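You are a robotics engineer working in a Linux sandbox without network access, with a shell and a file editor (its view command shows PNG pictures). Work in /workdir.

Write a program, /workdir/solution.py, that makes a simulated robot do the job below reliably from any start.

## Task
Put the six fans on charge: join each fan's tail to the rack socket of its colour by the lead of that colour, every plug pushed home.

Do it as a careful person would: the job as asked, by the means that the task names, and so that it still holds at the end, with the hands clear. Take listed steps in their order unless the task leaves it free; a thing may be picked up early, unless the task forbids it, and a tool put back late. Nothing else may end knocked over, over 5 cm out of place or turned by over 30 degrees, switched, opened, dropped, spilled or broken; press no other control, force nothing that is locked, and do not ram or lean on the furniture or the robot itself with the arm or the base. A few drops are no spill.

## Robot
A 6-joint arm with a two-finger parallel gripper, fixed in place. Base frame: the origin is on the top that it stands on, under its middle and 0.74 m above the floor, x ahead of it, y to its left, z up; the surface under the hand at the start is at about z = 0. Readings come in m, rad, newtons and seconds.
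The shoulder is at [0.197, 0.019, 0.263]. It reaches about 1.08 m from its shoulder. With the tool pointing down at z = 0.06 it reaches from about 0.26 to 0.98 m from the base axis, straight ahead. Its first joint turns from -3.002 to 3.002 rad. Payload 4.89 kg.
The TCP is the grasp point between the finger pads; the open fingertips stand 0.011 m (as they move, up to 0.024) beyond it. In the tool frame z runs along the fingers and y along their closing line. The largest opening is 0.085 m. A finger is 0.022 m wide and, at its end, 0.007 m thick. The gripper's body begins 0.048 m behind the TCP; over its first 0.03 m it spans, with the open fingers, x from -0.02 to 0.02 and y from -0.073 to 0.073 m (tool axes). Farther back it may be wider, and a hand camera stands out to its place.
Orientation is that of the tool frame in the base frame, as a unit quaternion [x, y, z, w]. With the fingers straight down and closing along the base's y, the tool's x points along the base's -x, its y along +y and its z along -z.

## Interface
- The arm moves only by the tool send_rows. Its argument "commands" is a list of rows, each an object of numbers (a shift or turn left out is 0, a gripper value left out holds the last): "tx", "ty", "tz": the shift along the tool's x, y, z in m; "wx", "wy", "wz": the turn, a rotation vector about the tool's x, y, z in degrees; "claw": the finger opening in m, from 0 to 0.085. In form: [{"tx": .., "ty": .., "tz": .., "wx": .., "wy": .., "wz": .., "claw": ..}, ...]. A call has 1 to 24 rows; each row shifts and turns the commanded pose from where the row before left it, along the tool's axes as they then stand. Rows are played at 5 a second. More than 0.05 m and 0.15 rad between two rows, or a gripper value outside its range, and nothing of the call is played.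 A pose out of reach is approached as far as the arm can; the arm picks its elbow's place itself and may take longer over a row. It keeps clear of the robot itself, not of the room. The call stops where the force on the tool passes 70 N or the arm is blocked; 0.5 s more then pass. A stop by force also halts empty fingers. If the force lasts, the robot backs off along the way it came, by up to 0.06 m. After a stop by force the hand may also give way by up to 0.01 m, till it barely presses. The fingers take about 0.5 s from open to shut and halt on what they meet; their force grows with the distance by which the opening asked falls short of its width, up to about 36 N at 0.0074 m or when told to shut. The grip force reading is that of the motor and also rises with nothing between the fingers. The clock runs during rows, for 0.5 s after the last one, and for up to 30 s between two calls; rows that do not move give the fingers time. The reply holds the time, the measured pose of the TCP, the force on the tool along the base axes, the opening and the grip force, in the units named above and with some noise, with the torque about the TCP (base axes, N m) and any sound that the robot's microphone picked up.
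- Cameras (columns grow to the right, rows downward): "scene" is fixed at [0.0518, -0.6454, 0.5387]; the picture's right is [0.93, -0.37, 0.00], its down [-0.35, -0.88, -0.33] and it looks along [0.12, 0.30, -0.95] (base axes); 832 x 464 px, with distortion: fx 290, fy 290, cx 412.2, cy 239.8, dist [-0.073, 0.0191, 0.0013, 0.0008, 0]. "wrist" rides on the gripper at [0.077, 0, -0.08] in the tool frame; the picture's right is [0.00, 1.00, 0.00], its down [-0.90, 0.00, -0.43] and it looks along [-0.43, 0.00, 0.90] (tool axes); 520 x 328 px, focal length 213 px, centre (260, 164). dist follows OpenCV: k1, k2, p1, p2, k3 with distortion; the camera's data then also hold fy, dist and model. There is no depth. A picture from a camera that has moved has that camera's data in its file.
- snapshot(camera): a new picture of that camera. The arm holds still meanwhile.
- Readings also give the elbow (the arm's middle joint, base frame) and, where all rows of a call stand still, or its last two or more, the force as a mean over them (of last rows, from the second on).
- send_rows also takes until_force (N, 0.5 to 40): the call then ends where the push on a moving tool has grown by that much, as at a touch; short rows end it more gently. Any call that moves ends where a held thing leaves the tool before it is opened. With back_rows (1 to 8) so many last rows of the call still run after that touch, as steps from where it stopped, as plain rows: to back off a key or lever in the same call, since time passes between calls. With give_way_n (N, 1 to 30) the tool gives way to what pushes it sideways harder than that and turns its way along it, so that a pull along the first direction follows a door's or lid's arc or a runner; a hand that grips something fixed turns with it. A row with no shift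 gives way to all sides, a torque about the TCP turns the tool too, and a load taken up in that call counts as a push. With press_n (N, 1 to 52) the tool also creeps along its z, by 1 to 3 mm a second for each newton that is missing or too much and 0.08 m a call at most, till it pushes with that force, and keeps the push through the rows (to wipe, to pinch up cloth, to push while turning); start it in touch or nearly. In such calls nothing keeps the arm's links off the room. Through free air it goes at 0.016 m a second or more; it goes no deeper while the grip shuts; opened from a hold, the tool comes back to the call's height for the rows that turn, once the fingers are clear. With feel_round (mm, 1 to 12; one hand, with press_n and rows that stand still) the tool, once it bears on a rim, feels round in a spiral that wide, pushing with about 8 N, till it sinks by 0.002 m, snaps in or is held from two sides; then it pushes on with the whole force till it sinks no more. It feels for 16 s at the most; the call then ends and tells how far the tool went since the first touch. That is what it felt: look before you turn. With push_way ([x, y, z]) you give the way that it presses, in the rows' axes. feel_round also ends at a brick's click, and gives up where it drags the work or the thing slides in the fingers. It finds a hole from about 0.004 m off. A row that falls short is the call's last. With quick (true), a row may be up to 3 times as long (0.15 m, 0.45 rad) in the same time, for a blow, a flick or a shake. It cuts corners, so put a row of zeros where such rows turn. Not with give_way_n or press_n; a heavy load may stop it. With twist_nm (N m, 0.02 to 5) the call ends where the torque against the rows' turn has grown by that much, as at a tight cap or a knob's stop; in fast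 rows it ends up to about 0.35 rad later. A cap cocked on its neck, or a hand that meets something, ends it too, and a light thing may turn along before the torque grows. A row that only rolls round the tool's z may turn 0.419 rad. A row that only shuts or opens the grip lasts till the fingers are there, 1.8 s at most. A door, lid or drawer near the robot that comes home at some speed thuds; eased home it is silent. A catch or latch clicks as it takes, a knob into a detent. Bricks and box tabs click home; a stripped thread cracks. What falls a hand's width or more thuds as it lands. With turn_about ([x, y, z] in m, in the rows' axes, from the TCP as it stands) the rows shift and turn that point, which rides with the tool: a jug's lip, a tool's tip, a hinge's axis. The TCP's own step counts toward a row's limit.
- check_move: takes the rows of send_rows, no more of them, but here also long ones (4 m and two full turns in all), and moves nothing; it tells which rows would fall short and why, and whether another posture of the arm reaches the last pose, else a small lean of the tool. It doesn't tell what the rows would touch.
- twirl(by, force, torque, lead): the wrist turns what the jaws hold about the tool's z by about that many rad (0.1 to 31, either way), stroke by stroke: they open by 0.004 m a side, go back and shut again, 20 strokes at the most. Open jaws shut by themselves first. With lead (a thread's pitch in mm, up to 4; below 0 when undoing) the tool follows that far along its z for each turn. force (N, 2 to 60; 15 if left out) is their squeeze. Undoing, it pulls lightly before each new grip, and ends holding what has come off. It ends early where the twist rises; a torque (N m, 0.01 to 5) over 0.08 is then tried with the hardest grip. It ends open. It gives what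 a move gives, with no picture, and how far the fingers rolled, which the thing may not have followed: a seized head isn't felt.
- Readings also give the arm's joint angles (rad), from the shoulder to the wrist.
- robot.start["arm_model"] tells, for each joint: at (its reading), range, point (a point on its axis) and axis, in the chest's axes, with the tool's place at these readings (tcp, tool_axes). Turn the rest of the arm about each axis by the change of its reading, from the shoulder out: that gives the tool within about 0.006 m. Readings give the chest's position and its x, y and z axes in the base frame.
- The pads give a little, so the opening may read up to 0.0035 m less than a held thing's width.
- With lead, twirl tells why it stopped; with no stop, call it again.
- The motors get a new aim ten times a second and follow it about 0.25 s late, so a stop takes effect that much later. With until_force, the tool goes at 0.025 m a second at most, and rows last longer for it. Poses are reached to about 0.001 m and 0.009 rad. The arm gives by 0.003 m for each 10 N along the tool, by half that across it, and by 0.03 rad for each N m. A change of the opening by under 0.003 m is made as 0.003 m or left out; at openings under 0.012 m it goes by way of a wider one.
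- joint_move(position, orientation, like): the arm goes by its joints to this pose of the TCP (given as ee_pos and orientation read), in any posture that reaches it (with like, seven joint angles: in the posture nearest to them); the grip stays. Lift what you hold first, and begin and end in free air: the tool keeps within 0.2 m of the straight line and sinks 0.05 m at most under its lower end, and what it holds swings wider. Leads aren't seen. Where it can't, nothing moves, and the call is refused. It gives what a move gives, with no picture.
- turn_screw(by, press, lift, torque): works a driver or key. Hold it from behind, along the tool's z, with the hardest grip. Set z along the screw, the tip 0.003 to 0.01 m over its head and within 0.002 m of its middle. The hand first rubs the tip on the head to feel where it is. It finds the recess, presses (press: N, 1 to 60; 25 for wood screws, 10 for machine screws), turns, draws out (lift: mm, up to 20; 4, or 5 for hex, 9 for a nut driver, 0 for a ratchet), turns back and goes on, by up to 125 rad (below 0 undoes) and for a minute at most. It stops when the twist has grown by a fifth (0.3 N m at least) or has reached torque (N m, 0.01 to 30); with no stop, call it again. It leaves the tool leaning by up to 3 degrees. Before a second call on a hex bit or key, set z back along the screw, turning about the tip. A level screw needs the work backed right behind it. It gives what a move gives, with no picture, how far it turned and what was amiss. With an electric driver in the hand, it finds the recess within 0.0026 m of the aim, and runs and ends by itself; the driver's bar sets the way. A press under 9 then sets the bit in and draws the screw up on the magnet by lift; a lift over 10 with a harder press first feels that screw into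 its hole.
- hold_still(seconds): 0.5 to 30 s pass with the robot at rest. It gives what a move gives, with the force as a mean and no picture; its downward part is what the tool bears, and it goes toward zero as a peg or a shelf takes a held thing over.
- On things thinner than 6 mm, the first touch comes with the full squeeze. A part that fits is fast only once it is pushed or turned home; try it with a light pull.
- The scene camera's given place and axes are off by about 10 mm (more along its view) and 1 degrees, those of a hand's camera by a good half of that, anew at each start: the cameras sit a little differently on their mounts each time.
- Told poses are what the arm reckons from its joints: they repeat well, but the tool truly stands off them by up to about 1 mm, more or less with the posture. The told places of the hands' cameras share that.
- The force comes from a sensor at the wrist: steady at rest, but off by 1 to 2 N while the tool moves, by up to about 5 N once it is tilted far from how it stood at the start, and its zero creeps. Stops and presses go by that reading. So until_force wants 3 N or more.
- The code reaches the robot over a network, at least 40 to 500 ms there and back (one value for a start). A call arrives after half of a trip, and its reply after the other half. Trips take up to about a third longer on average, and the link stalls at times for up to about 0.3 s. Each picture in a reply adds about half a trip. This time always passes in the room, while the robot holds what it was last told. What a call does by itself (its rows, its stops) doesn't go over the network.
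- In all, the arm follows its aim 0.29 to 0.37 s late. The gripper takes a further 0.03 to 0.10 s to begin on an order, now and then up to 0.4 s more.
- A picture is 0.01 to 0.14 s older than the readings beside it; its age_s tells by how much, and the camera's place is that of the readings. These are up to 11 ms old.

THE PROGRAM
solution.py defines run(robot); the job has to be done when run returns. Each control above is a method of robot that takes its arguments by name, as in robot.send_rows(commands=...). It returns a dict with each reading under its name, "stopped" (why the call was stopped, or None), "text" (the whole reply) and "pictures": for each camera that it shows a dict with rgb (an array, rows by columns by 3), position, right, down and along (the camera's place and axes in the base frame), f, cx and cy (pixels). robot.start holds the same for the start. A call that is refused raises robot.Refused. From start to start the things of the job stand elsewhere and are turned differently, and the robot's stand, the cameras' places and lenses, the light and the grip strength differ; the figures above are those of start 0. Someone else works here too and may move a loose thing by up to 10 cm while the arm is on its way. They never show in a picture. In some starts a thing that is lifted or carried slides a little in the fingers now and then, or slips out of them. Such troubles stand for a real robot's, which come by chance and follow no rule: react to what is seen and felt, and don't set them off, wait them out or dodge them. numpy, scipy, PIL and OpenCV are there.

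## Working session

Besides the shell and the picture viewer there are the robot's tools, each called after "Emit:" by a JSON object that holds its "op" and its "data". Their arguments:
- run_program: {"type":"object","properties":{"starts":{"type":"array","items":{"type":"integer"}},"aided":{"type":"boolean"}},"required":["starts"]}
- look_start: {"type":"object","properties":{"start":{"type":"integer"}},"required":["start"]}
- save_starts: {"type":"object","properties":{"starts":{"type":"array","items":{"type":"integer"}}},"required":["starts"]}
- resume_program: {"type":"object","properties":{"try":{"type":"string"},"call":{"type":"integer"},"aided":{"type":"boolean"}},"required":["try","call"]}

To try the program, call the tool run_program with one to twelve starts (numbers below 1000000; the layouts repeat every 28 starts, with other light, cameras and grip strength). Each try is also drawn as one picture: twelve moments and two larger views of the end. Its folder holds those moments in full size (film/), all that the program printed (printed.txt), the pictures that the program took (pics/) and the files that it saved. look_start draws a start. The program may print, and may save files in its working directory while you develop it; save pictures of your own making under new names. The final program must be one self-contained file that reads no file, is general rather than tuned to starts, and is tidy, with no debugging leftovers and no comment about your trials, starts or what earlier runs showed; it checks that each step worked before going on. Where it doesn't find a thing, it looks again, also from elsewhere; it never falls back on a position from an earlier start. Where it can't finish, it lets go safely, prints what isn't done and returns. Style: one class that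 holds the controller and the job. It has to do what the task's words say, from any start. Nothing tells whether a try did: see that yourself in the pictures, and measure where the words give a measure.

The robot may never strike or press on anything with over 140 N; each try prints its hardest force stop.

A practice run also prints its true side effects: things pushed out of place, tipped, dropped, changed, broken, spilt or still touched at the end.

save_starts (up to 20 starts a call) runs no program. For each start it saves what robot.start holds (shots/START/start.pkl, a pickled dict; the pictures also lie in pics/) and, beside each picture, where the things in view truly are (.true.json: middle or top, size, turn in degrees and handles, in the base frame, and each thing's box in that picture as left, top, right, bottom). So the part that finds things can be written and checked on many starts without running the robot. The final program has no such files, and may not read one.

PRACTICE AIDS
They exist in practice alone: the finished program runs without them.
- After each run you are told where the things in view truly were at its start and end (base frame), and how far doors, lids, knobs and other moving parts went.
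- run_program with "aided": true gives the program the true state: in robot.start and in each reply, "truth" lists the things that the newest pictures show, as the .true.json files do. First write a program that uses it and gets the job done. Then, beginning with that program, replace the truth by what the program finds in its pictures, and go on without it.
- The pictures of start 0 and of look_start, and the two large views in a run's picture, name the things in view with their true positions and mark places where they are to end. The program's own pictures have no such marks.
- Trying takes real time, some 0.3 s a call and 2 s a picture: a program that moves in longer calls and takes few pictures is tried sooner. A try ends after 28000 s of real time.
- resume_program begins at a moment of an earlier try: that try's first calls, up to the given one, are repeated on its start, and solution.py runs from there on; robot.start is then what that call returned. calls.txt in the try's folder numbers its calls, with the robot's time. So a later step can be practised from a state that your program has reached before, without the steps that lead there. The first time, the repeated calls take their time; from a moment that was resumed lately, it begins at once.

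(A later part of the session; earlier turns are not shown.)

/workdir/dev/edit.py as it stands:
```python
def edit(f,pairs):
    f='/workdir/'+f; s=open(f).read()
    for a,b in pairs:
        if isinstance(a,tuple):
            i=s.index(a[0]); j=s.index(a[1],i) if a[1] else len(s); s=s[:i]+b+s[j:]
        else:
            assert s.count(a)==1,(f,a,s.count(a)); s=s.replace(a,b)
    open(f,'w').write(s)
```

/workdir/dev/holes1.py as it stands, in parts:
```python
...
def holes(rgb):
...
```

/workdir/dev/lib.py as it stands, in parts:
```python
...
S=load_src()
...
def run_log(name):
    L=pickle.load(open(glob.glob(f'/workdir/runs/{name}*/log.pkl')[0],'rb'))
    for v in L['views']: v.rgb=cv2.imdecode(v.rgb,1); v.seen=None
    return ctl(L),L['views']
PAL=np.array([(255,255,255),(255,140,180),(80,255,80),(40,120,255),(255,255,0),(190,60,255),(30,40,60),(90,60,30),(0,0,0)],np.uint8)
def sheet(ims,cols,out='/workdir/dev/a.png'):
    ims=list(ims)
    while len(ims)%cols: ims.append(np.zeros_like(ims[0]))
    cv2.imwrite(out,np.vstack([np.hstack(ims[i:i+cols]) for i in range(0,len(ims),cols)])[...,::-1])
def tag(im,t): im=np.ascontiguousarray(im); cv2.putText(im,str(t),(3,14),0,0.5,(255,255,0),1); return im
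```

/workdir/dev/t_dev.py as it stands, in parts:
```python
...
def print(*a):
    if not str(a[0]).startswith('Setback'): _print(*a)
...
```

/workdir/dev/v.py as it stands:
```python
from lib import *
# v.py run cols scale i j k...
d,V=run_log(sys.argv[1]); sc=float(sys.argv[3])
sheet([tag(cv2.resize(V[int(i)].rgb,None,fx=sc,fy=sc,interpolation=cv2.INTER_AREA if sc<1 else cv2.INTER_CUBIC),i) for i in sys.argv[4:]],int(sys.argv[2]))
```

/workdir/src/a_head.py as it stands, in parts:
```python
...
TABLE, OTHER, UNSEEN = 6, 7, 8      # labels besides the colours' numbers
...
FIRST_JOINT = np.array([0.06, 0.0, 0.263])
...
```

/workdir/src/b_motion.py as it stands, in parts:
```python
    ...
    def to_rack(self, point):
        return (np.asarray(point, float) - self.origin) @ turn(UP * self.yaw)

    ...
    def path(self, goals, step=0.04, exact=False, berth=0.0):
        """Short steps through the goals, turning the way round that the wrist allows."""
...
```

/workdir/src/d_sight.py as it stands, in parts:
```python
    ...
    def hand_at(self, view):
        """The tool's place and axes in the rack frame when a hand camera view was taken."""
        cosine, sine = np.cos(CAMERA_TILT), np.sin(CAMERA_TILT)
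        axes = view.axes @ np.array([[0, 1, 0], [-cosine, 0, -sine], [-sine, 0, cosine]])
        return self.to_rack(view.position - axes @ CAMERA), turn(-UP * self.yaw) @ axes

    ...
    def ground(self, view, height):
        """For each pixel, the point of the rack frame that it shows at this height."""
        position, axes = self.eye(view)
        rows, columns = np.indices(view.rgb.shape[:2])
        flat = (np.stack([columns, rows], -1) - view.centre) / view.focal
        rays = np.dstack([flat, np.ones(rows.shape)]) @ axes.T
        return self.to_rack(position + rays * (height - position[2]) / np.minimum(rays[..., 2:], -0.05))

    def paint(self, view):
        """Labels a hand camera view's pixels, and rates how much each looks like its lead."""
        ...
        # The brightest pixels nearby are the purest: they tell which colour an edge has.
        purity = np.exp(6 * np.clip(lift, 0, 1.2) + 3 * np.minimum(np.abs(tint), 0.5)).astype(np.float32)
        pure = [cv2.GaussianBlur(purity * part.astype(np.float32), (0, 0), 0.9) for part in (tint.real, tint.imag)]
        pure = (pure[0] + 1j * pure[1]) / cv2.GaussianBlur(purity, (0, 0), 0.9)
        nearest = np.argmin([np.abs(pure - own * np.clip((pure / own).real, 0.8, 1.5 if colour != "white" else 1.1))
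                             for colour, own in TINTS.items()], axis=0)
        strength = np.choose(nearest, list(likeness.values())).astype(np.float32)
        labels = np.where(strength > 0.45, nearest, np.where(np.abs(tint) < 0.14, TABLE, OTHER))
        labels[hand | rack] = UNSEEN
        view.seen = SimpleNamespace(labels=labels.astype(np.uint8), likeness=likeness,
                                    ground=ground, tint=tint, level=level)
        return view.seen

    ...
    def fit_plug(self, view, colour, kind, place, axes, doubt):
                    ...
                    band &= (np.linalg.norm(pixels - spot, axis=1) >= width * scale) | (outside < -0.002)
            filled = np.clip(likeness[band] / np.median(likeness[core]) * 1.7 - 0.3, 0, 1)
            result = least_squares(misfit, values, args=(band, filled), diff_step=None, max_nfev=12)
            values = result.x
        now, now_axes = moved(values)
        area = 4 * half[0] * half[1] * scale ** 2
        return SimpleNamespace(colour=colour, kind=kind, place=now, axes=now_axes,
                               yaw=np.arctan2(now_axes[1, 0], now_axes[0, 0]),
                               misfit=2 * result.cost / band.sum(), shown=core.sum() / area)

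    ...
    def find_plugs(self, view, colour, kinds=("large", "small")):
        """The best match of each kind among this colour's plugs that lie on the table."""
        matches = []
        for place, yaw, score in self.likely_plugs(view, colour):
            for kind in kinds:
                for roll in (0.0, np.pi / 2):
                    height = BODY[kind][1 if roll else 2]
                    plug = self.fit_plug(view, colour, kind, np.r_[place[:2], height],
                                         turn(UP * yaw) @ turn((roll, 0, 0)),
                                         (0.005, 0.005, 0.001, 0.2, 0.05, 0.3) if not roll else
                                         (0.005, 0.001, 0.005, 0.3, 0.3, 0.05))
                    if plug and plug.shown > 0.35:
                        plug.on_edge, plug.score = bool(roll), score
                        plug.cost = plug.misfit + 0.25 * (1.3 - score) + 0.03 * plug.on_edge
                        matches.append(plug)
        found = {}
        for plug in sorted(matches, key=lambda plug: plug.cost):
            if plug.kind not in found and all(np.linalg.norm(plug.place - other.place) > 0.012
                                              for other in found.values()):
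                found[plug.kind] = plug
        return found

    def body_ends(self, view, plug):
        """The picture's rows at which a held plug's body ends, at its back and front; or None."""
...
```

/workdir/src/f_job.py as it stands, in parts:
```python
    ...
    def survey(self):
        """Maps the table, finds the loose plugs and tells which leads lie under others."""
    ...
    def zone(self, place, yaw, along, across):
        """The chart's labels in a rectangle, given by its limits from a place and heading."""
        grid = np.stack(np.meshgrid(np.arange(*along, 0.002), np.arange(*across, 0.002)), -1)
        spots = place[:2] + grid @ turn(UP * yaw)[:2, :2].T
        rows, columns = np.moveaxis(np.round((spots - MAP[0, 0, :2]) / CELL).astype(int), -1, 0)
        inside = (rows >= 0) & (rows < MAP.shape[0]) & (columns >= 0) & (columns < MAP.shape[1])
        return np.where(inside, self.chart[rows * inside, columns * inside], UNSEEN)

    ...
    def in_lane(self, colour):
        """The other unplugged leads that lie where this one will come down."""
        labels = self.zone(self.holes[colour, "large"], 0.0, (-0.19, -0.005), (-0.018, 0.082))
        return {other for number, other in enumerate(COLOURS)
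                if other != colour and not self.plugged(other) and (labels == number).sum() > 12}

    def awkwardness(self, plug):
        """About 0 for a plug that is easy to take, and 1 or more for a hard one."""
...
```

```bash
cd /workdir; awk '($1>=175 && $1<=270)||($1>=1038 && $1<=1130)' runs/023_start7/dev.txt | grep -v "impass\|fold\| insp" | cut -c1-150; cd dev; python3 v.py 023_start7 3 1 26 27 28 29 31 32 51 115 117
```

```text
 183  seen v24 [-261.1, 117.9, 4.3] 18 flat roll 0 cost 0.10 TRUE [-260.5, 118.7, 3.5] 18 90
 191  grip z 23.6 gap 0.0127 35.7
 204  ends v26 [ 0.3 -0. ] TRUE [-71.2, 328.1, 59.5] 0 90
 210    push [-17.9, 328.1, 80.4] F [-2.1, -0.2, -1.3] gap 0.0127 stopped in row 13 snap
 212    push [-17.4, 328.1, 79.9] F [-1.7, 0.1, -1.5] gap 0.0127 stopped in row 8: 
 215 STEP v26 connect large white awk 0.00 covered {'green', 'purple'} loose 10 home 3
 220  seen v28 [-102.6, 280.9, 4.9] -40 flat roll 0 cost 0.06 TRUE [-101.4, 281.6, 8.5] -40 90
 227  grip z 23.3 gap 0.02 36.4
 227 SETBACK the fingers did not shut on the large white plug
 245 STEP v30 connect large white awk 0.70 covered {'green'} loose 9 home 3
 258  seen v31 [-102.6, 280.3, 5.2] -42 flat roll 0 cost 0.07 TRUE [-101.4, 280.6, 8.5] -42 90
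 266  grip z 23.2 gap 0.0197 35.5
 266 SETBACK the fingers did not shut on the large white plug
1038 STEP v114 connect large white awk 1.40 covered  loose 1 home 11
1049  seen v115 [-116.6, 285.0, 5.0] -60 flat roll -1 cost 0.06 TRUE [-115.5, 285.3, 8.5] -60 90
1057  grip z 23.1 gap 0.0192 36.0
1061  ends v117 [-5.8 -0. ] TRUE [-58.3, 275.3, 30.5] 0 90
1070  seen v118 [-58.3, 276.0, 5.0] -12 flat roll 2 cost 0.07 TRUE [-57.3, 276.3, 8.5] -12 90
1078  grip z 23.0 gap 0.0197 35.9
1078 SETBACK the fingers did not shut on the large white plug
1095 STEP v120 redo small white awk 11.40 covered  loose 1 home 11
1108   heard None [-1.0, -3.1, 7.7] [-18.1, 328.3, 79.3]
1108  grip z 79.0 gap 0.0132 36.2
1112   heard pop [0.5, 0.3, 0.2] [-38.4, 328.4, 78.4]
1125  ends v122 [ 6.9 -0. ] TRUE [-73.2, 328.1, 60.5] 0 88
```

View /workdir/dev/a.png

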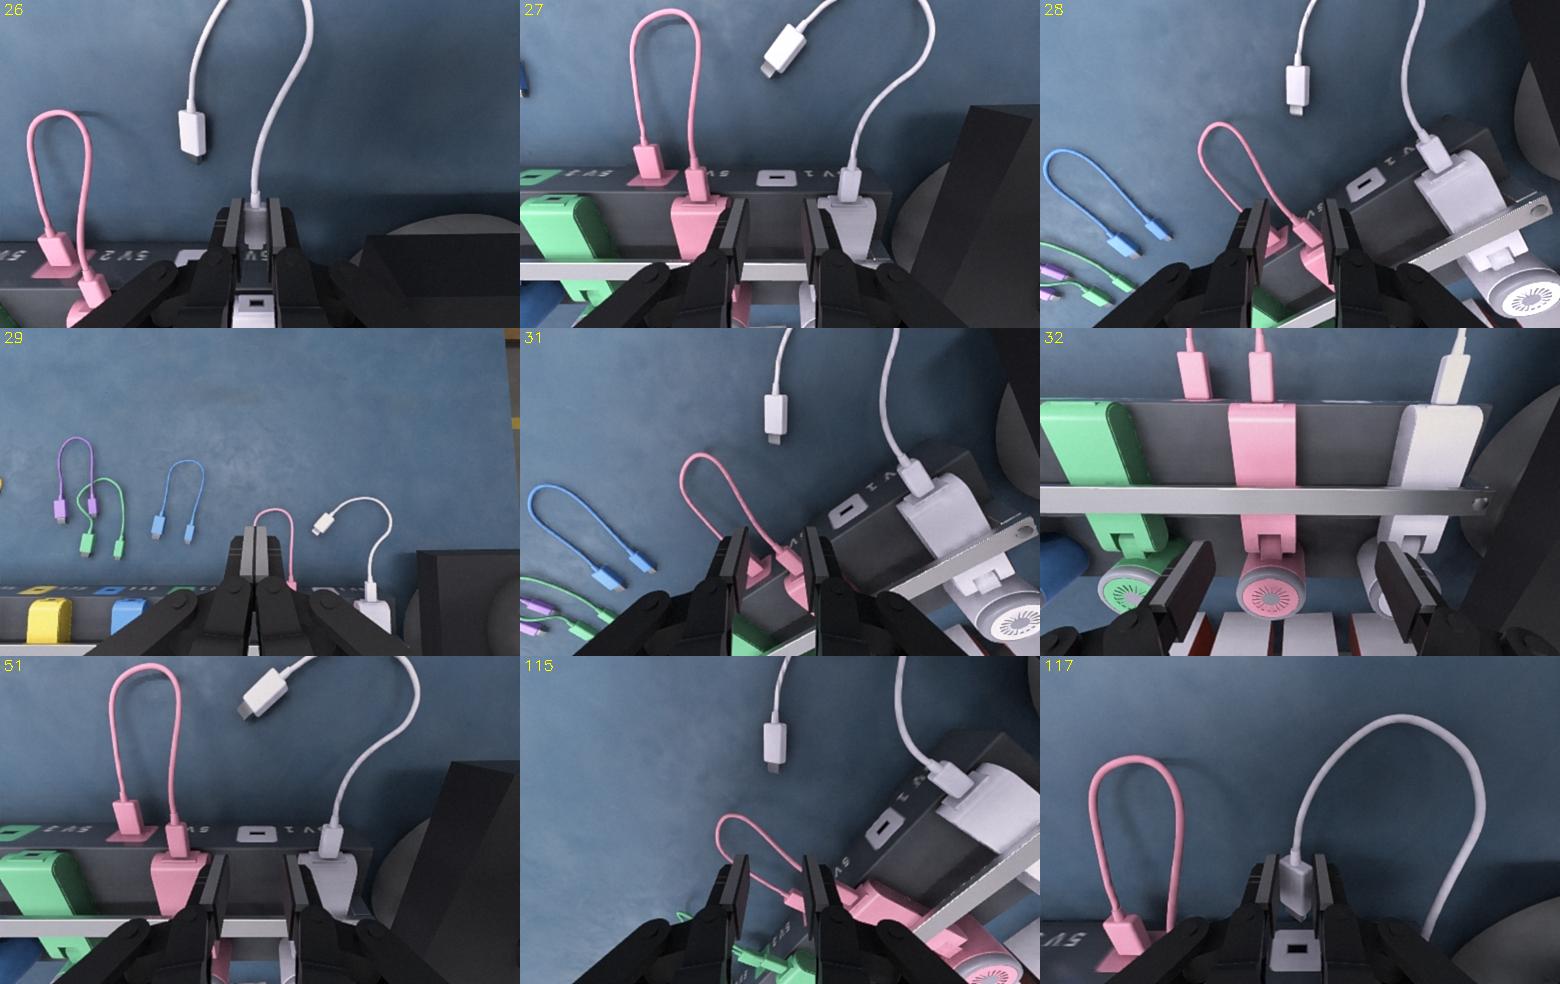

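```bash
cd /workdir; grep "STEP\|aside to" runs/023_start20/dev.txt | cut -c1-100 | head -40; awk '($1>=345 && $1<=400)' runs/023_start27/dev.txt | cut -c1-130; cd dev; python3 v.py 023_start20 3 1 10 11 54 55 59 60 28 57 97; grep -n "joint_move" ../runs/023_start7/calls.txt | head -3
```

```text
  39 STEP v11 lay_aside large pink awk 0.00 covered  loose 12 home 0
  46  aside to [-260.0, 190.0, 4.0] -45
  85 STEP v15 lay_aside large green awk 0.00 covered  loose 12 home 0
  92  aside to [-210.0, 60.0, 4.0] 0
 128 STEP v19 connect large blue awk 0.00 covered  loose 12 home 0
 168 STEP v22 connect small blue awk 0.00 covered  loose 12 home 1
 201 STEP v27 lay_aside large pink awk 0.00 covered  loose 10 home 2
 207  aside to [-190.0, -50.0, 4.0] 0
 243 STEP v31 lay_aside large yellow awk 0.00 covered {'pink'} loose 10 home 2
 251  aside to [-210.0, -370.0, 4.0] 0
 286 STEP v35 connect large purple awk 0.00 covered  loose 10 home 2
 328 STEP v38 connect small purple awk 0.13 covered  loose 10 home 3
 360 STEP v43 connect large yellow awk 0.00 covered  loose 8 home 4
 402 STEP v46 connect small yellow awk 0.00 covered  loose 8 home 5
 433 STEP v51 lay_aside large pink awk 0.00 covered  loose 6 home 6
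 438  aside to [-180.0, -170.0, 4.0] 0
 473 STEP v55 lay_aside large pink awk 0.00 covered  loose 6 home 6
 482  aside to [-170.0, -90.0, 4.0] 0
 517 STEP v60 lay_aside large pink awk 0.00 covered  loose 6 home 6
 523  aside to [-170.0, -210.0, 4.0] 0
 557 STEP v64 lay_aside large pink awk 0.00 covered  loose 6 home 6
 563  aside to [-200.0, -120.0, 4.0] 0
 599 STEP v68 lay_aside large pink awk 0.00 covered  loose 6 home 6
 604  aside to [-190.0, -240.0, 4.0] 0
 639 STEP v72 lay_aside large pink awk 0.00 covered  loose 6 home 6
 646  aside to [-180.0, -150.0, 4.0] 0
 681 STEP v76 lay_aside large pink awk 0.00 covered  loose 6 home 6
 687  aside to [-180.0, -70.0, 4.0] 0
 722 STEP v80 lay_aside large pink awk 0.00 covered  loose 6 home 6
 728  aside to [-170.0, -190.0, 4.0] 0
 765 STEP v84 connect large white awk 0.00 covered  loose 6 home 6
 810 STEP v87 connect small white awk 0.00 covered  loose 6 home 7
 852 STEP v92 connect large pink awk 0.00 covered  loose 4 home 8
 989 STEP v101 connect small pink awk 0.00 covered  loose 4 home 9
1019 STEP v106 connect large green awk 0.00 covered  loose 2 home 10
1058 STEP v109 connect small green awk 0.00 covered  loose 2 home 11
 345 STEP v47 connect large green awk 0.00 covered  loose 6 home 6
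 349  seen v48 [-234.8, -72.0, 5.3] 14 flat roll 1 cost 0.08 TRUE [-234.6, -71.4, 4.3] 15 87
 356  grip z 23.4 gap 0.018 29.7
 368  ends v50 [-0.  -1.2] TRUE [-58.5, 54.3, 25.3] 1 85
 373    push [-28.5, 55.2, 45.8] F [-2.1, -1.2, -0.4] gap 0.018 stopped in row 11 
 375  BLOCKED
 383  seen v51 [-63.8, 53.0, 5.3] 9 flat roll 0 cost 0.07 TRUE [-63.5, 53.4, 5.3] 9 84
 390  grip z 23.1 gap 0.018 29.6
 392  ends v53 [ 0.3 -0.2] TRUE [-59.4, 55.4, 26.3] 0 85
 397    push [-19.8, 54.8, 45.6] F [-1.4, -1.7, -0.8] gap 0.018 stopped in row 17 snap
 400    push [-19.1, 54.8, 45.1] F [-0.8, -0.9, -0.9] gap 0.018 stopped in row 8: 
69:69 93.5 s joint_move
108:108 161.1 s joint_move
120:120 180.2 s joint_move
```

View /workdir/dev/a.png

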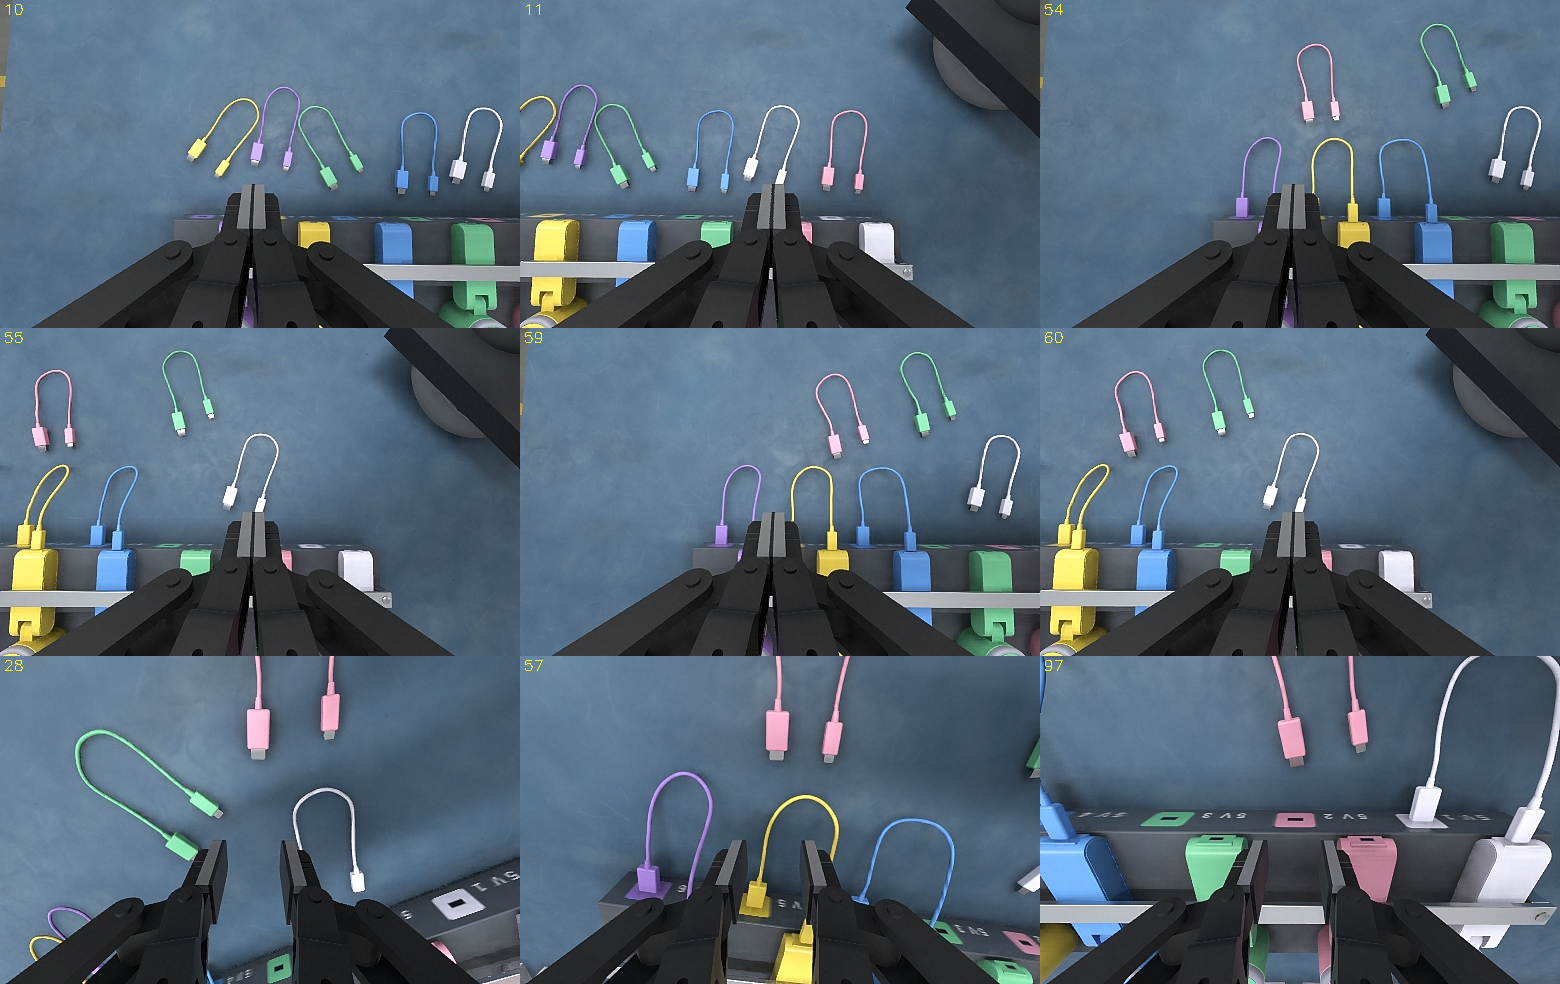

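```bash
cd /workdir/dev; cat > u.py <<'E'
from lib import *
ims=[]
for name,i in (('023_start20',60),('023_start20',11),('023_start7',29),('023_start5',11),('023_start13',11),('023_start27',11)):
    d,V=run_log(name)
    for k in range(max(10,i-2),i+1): L=d.paint(V[k]).labels
    ims.append(tag(PAL[L],name))
sheet(ims,3)
E
python3 u.py
```

```text
(no output)
```

View /workdir/dev/a.png

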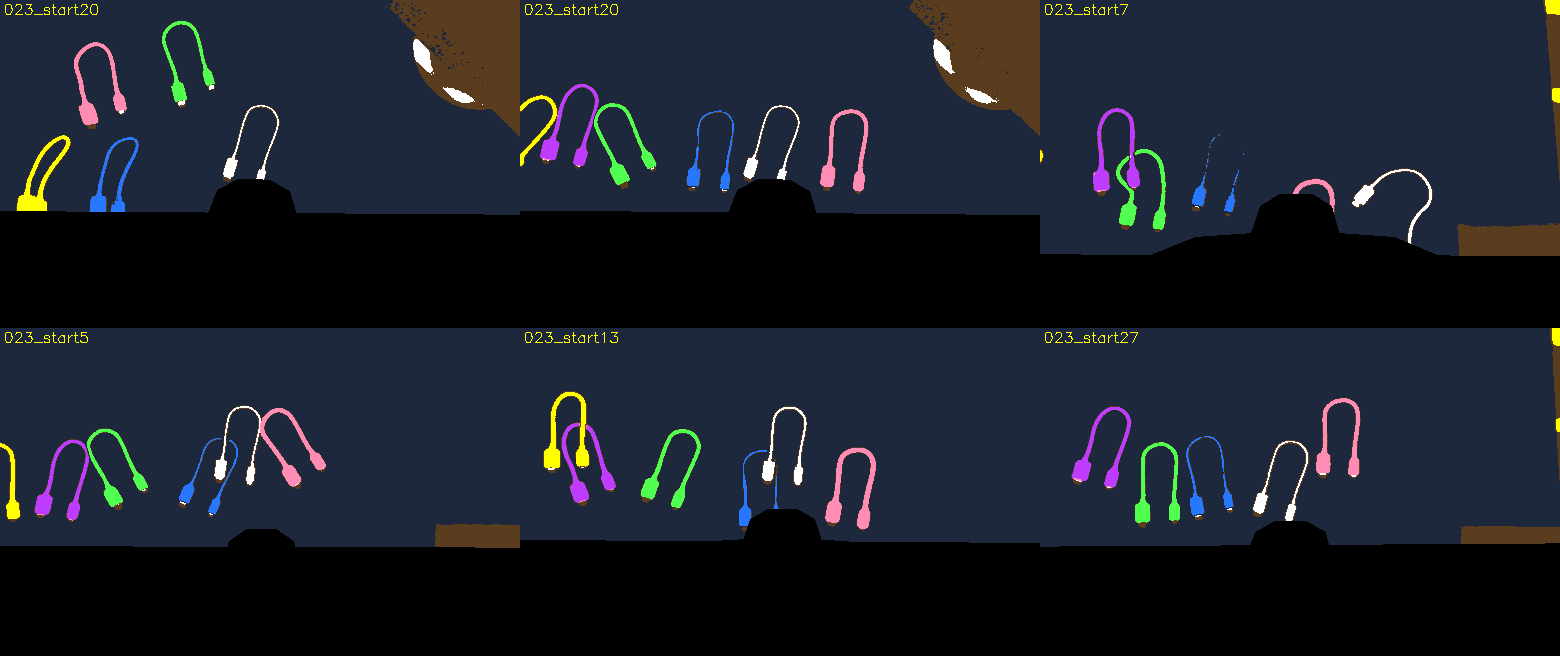

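```bash
cd /workdir/dev; cat >> lib.py <<'E'
def replay(d,V,i):
    "runs the survey on views i-1, i"
    it=iter(V[i-1:i+1]); d.look=lambda:next(it); d.fold=lambda f:None; d.travel=lambda *a,**k:True
    d.reading=dict(d.reading,**{'joint angles':[0,0,0,0,0,1,0]}); d.home=V[i].home; d.survey()
E
cat > u.py <<'E'
from lib import *
d,V=run_log('023_start20'); replay(d,V,60)
for k,p in d.loose.items(): print(k,(p.place*1e3).round(),round(p.cost,2),round(d.awkwardness(p),2),d.in_lane(k[0]))
z=d.zone(d.holes['white','large'],0.0,(-0.19,-0.005),(-0.018,0.082)); print(np.bincount(z.ravel()))
sheet([PAL[d.chart],np.pad(PAL[d.paint(V[59]).labels],((0,152),(0,600),(0,0)))],1)
E
python3 u.py
```

```text
('white', 'large') [-202.  537.    5.] 0.15 10.0 set()
('white', 'small') [-209.  525.    4.] 0.25 10.0 set()
('pink', 'large') [-165.  -94.    5.] 0.14 0.0 {'white'}
('pink', 'small') [-185.  -45.    4.] 0.15 0.0 {'white'}
('green', 'large') [-204.   56.    5.] 0.17 0.0 {'white'}
('green', 'small') [-230.  105.    4.] 0.19 0.0 {'white'}
[   0    0    0    0    0    0 4650]
```

View /workdir/dev/a.png

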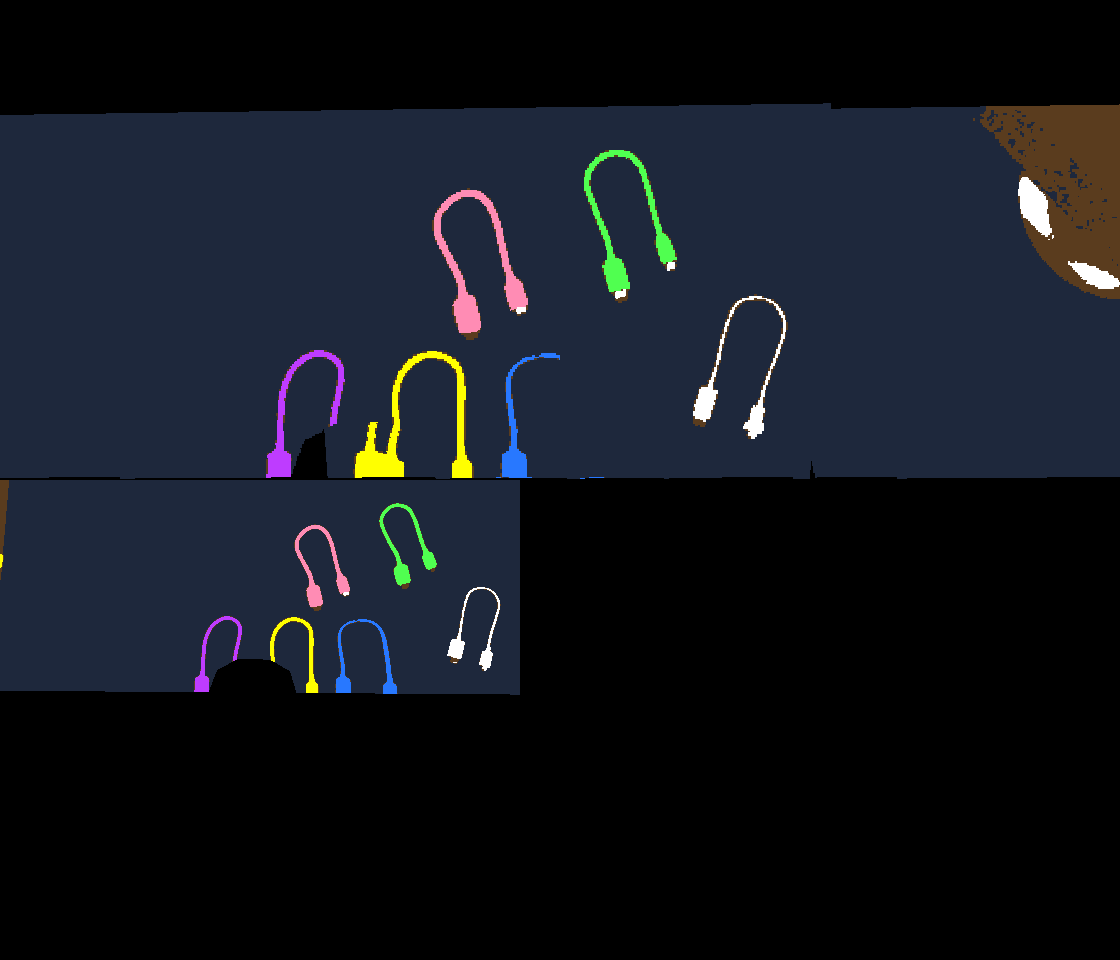

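```bash
cd /workdir/dev; python3 - <<'E'
from edit import edit
edit('src/d_sight.py',[('''        labels[hand | rack] = UNSEEN
''','''        foot = np.linalg.norm(ground[..., :2] - self.to_rack(FIRST_JOINT)[:2], axis=2) < 0.16
        labels[hand | rack | foot] = UNSEEN
'''),('''                               misfit=2 * result.cost / band.sum(), shown=core.sum() / area)''',
'''                               misfit=2 * result.cost / band.sum(), shown=core.sum() / area,
                               off_table=np.mean(seen.labels[rows, columns] == OTHER))'''),
('''plug.cost = plug.misfit + 0.25 * (1.3 - score) + 0.03 * plug.on_edge''','''plug.cost = plug.misfit + 0.25 * (1.3 - score) + 0.03 * plug.on_edge + 0.5 * plug.off_table''')])
E
cat > pit.py <<'E'
from lib import *
import os
R=[]
for dname in sorted(glob.glob('/workdir/runs/02[1-3]*')):
    d,V=run_log(os.path.basename(dname))
    for v in V:
        h=v.held
        if h and h.square and h.ends is None:
            T=[x for x in v.truth or [] if x['name']==f'{h.kind} {h.colour} plug']
            if not T: continue
            e=d.body_ends(v,h)
            if e is None: continue
            p,a=d.hand_at(v); t=(d.to_rack(T[0]['centre'])-p)@a
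            R.append((h.kind,h.colour,T[0]['tilt'],e[0],e[1],-t[0]*1e3,t[2]*1e3,p[2]*1e3,h.gap,os.path.basename(dname),v.n))
            v.seen=None
pickle.dump(R,open('/tmp/R.pkl','wb'))
for k in ('large','small'):
    for t in sorted({r[2] for r in R if r[0]==k}):
        A=np.array([r[3:9] for r in R if r[0]==k and r[2]==t]); L=A[:,1]-A[:,0]
        print(k,t,len(A),'len %.1f sd %.1f [%.1f %.1f]'%(L.mean(),L.std(),L.min(),L.max()),'rows',A[:,:2].mean(0).round(1),'x,z',A[:,2:4].mean(0).round(1),A[:,2:4].std(0).round(1))
for c in S.COLOURS: print(c,[np.round([np.mean(L),np.std(L)],1).tolist() for k in ('large','small') for L in [[r[4]-r[3] for r in R if r[:3]==(k,c,90)]] if L])
E
python3 pit.py
```

```text
large 78 2 len 47.0 sd 0.1 [46.9 47.1] rows [190.3 237.3] x,z [ 7.1 16.4] [0.2 0.5]
large 79 4 len 48.0 sd 0.2 [47.7 48.4] rows [187.8 235.7] x,z [ 5.6 16.7] [0.4 0.1]
large 80 2 len 48.4 sd 0.1 [48.3 48.5] rows [187.5 235.9] x,z [ 5.8 16.8] [0.  0.1]
large 81 1 len 46.0 sd 0.0 [46.0 46.0] rows [193.8 239.9] x,z [ 4.  17.2] [0. 0.]
large 82 2 len 49.1 sd 0.0 [49.0 49.1] rows [186.4 235.5] x,z [ 5.9 16.8] [0.1 0.1]
large 84 1 len 49.9 sd 0.0 [49.9 49.9] rows [185.7 235.6] x,z [ 5.9 17.9] [0. 0.]
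large 85 4 len 47.6 sd 1.4 [45.2 48.5] rows [194.6 242.1] x,z [ 5.5 18.4] [0.8 0.3]
large 87 15 len 50.2 sd 3.5 [44.5 57.0] rows [194.1 244.4] x,z [ 5.4 19. ] [1.1 0.3]
large 88 12 len 47.6 sd 1.8 [44.0 50.8] rows [194.7 242.3] x,z [ 5.7 19.7] [0.8 1.1]
large 89 3 len 48.1 sd 1.2 [46.4 49.2] rows [189.9 238. ] x,z [ 5.3 19.3] [0.7 0.2]
large 90 57 len 49.7 sd 3.0 [41.1 57.6] rows [193.5 243.1] x,z [ 5.6 19.1] [1.  0.6]
small 80 2 len 39.4 sd 0.3 [39.1 39.7] rows [196.5 235.9] x,z [ 4.8 17.8] [0.7 0.5]
small 82 1 len 40.6 sd 0.0 [40.6 40.6] rows [203.2 243.8] x,z [ 5.4 18.2] [0. 0.]
small 84 1 len 41.6 sd 0.0 [41.6 41.6] rows [202.1 243.7] x,z [ 5.1 18.3] [0. 0.]
small 85 1 len 41.7 sd 0.0 [41.7 41.7] rows [201.3 243. ] x,z [ 4.9 19.1] [0. 0.]
small 86 1 len 48.9 sd 0.0 [48.9 48.9] rows [195.8 244.7] x,z [ 5.5 17.6] [0. 0.]
small 88 2 len 45.1 sd 4.0 [41.1 49.0] rows [191.2 236.3] x,z [ 4.9 18.9] [0.4 0.3]
small 90 59 len 42.8 sd 2.5 [38.9 49.9] rows [196.1 239. ] x,z [ 4.3 20.3] [1.1 0.5]
small 91 2 len 48.9 sd 0.1 [48.8 49.0] rows [196.  244.9] x,z [ 5.6 19.1] [1.  0.2]
white [[48.9, 3.2], [42.2, 2.3]]
pink [[50.3, 2.9], [43.5, 2.3]]
green [[49.4, 2.8], [42.4, 2.4]]
blue [[49.7, 3.0], [42.0, 2.6]]
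yellow [[50.3, 2.8], [43.7, 2.4]]
purple [[48.6, 0.0], [44.0, 2.7]]
```

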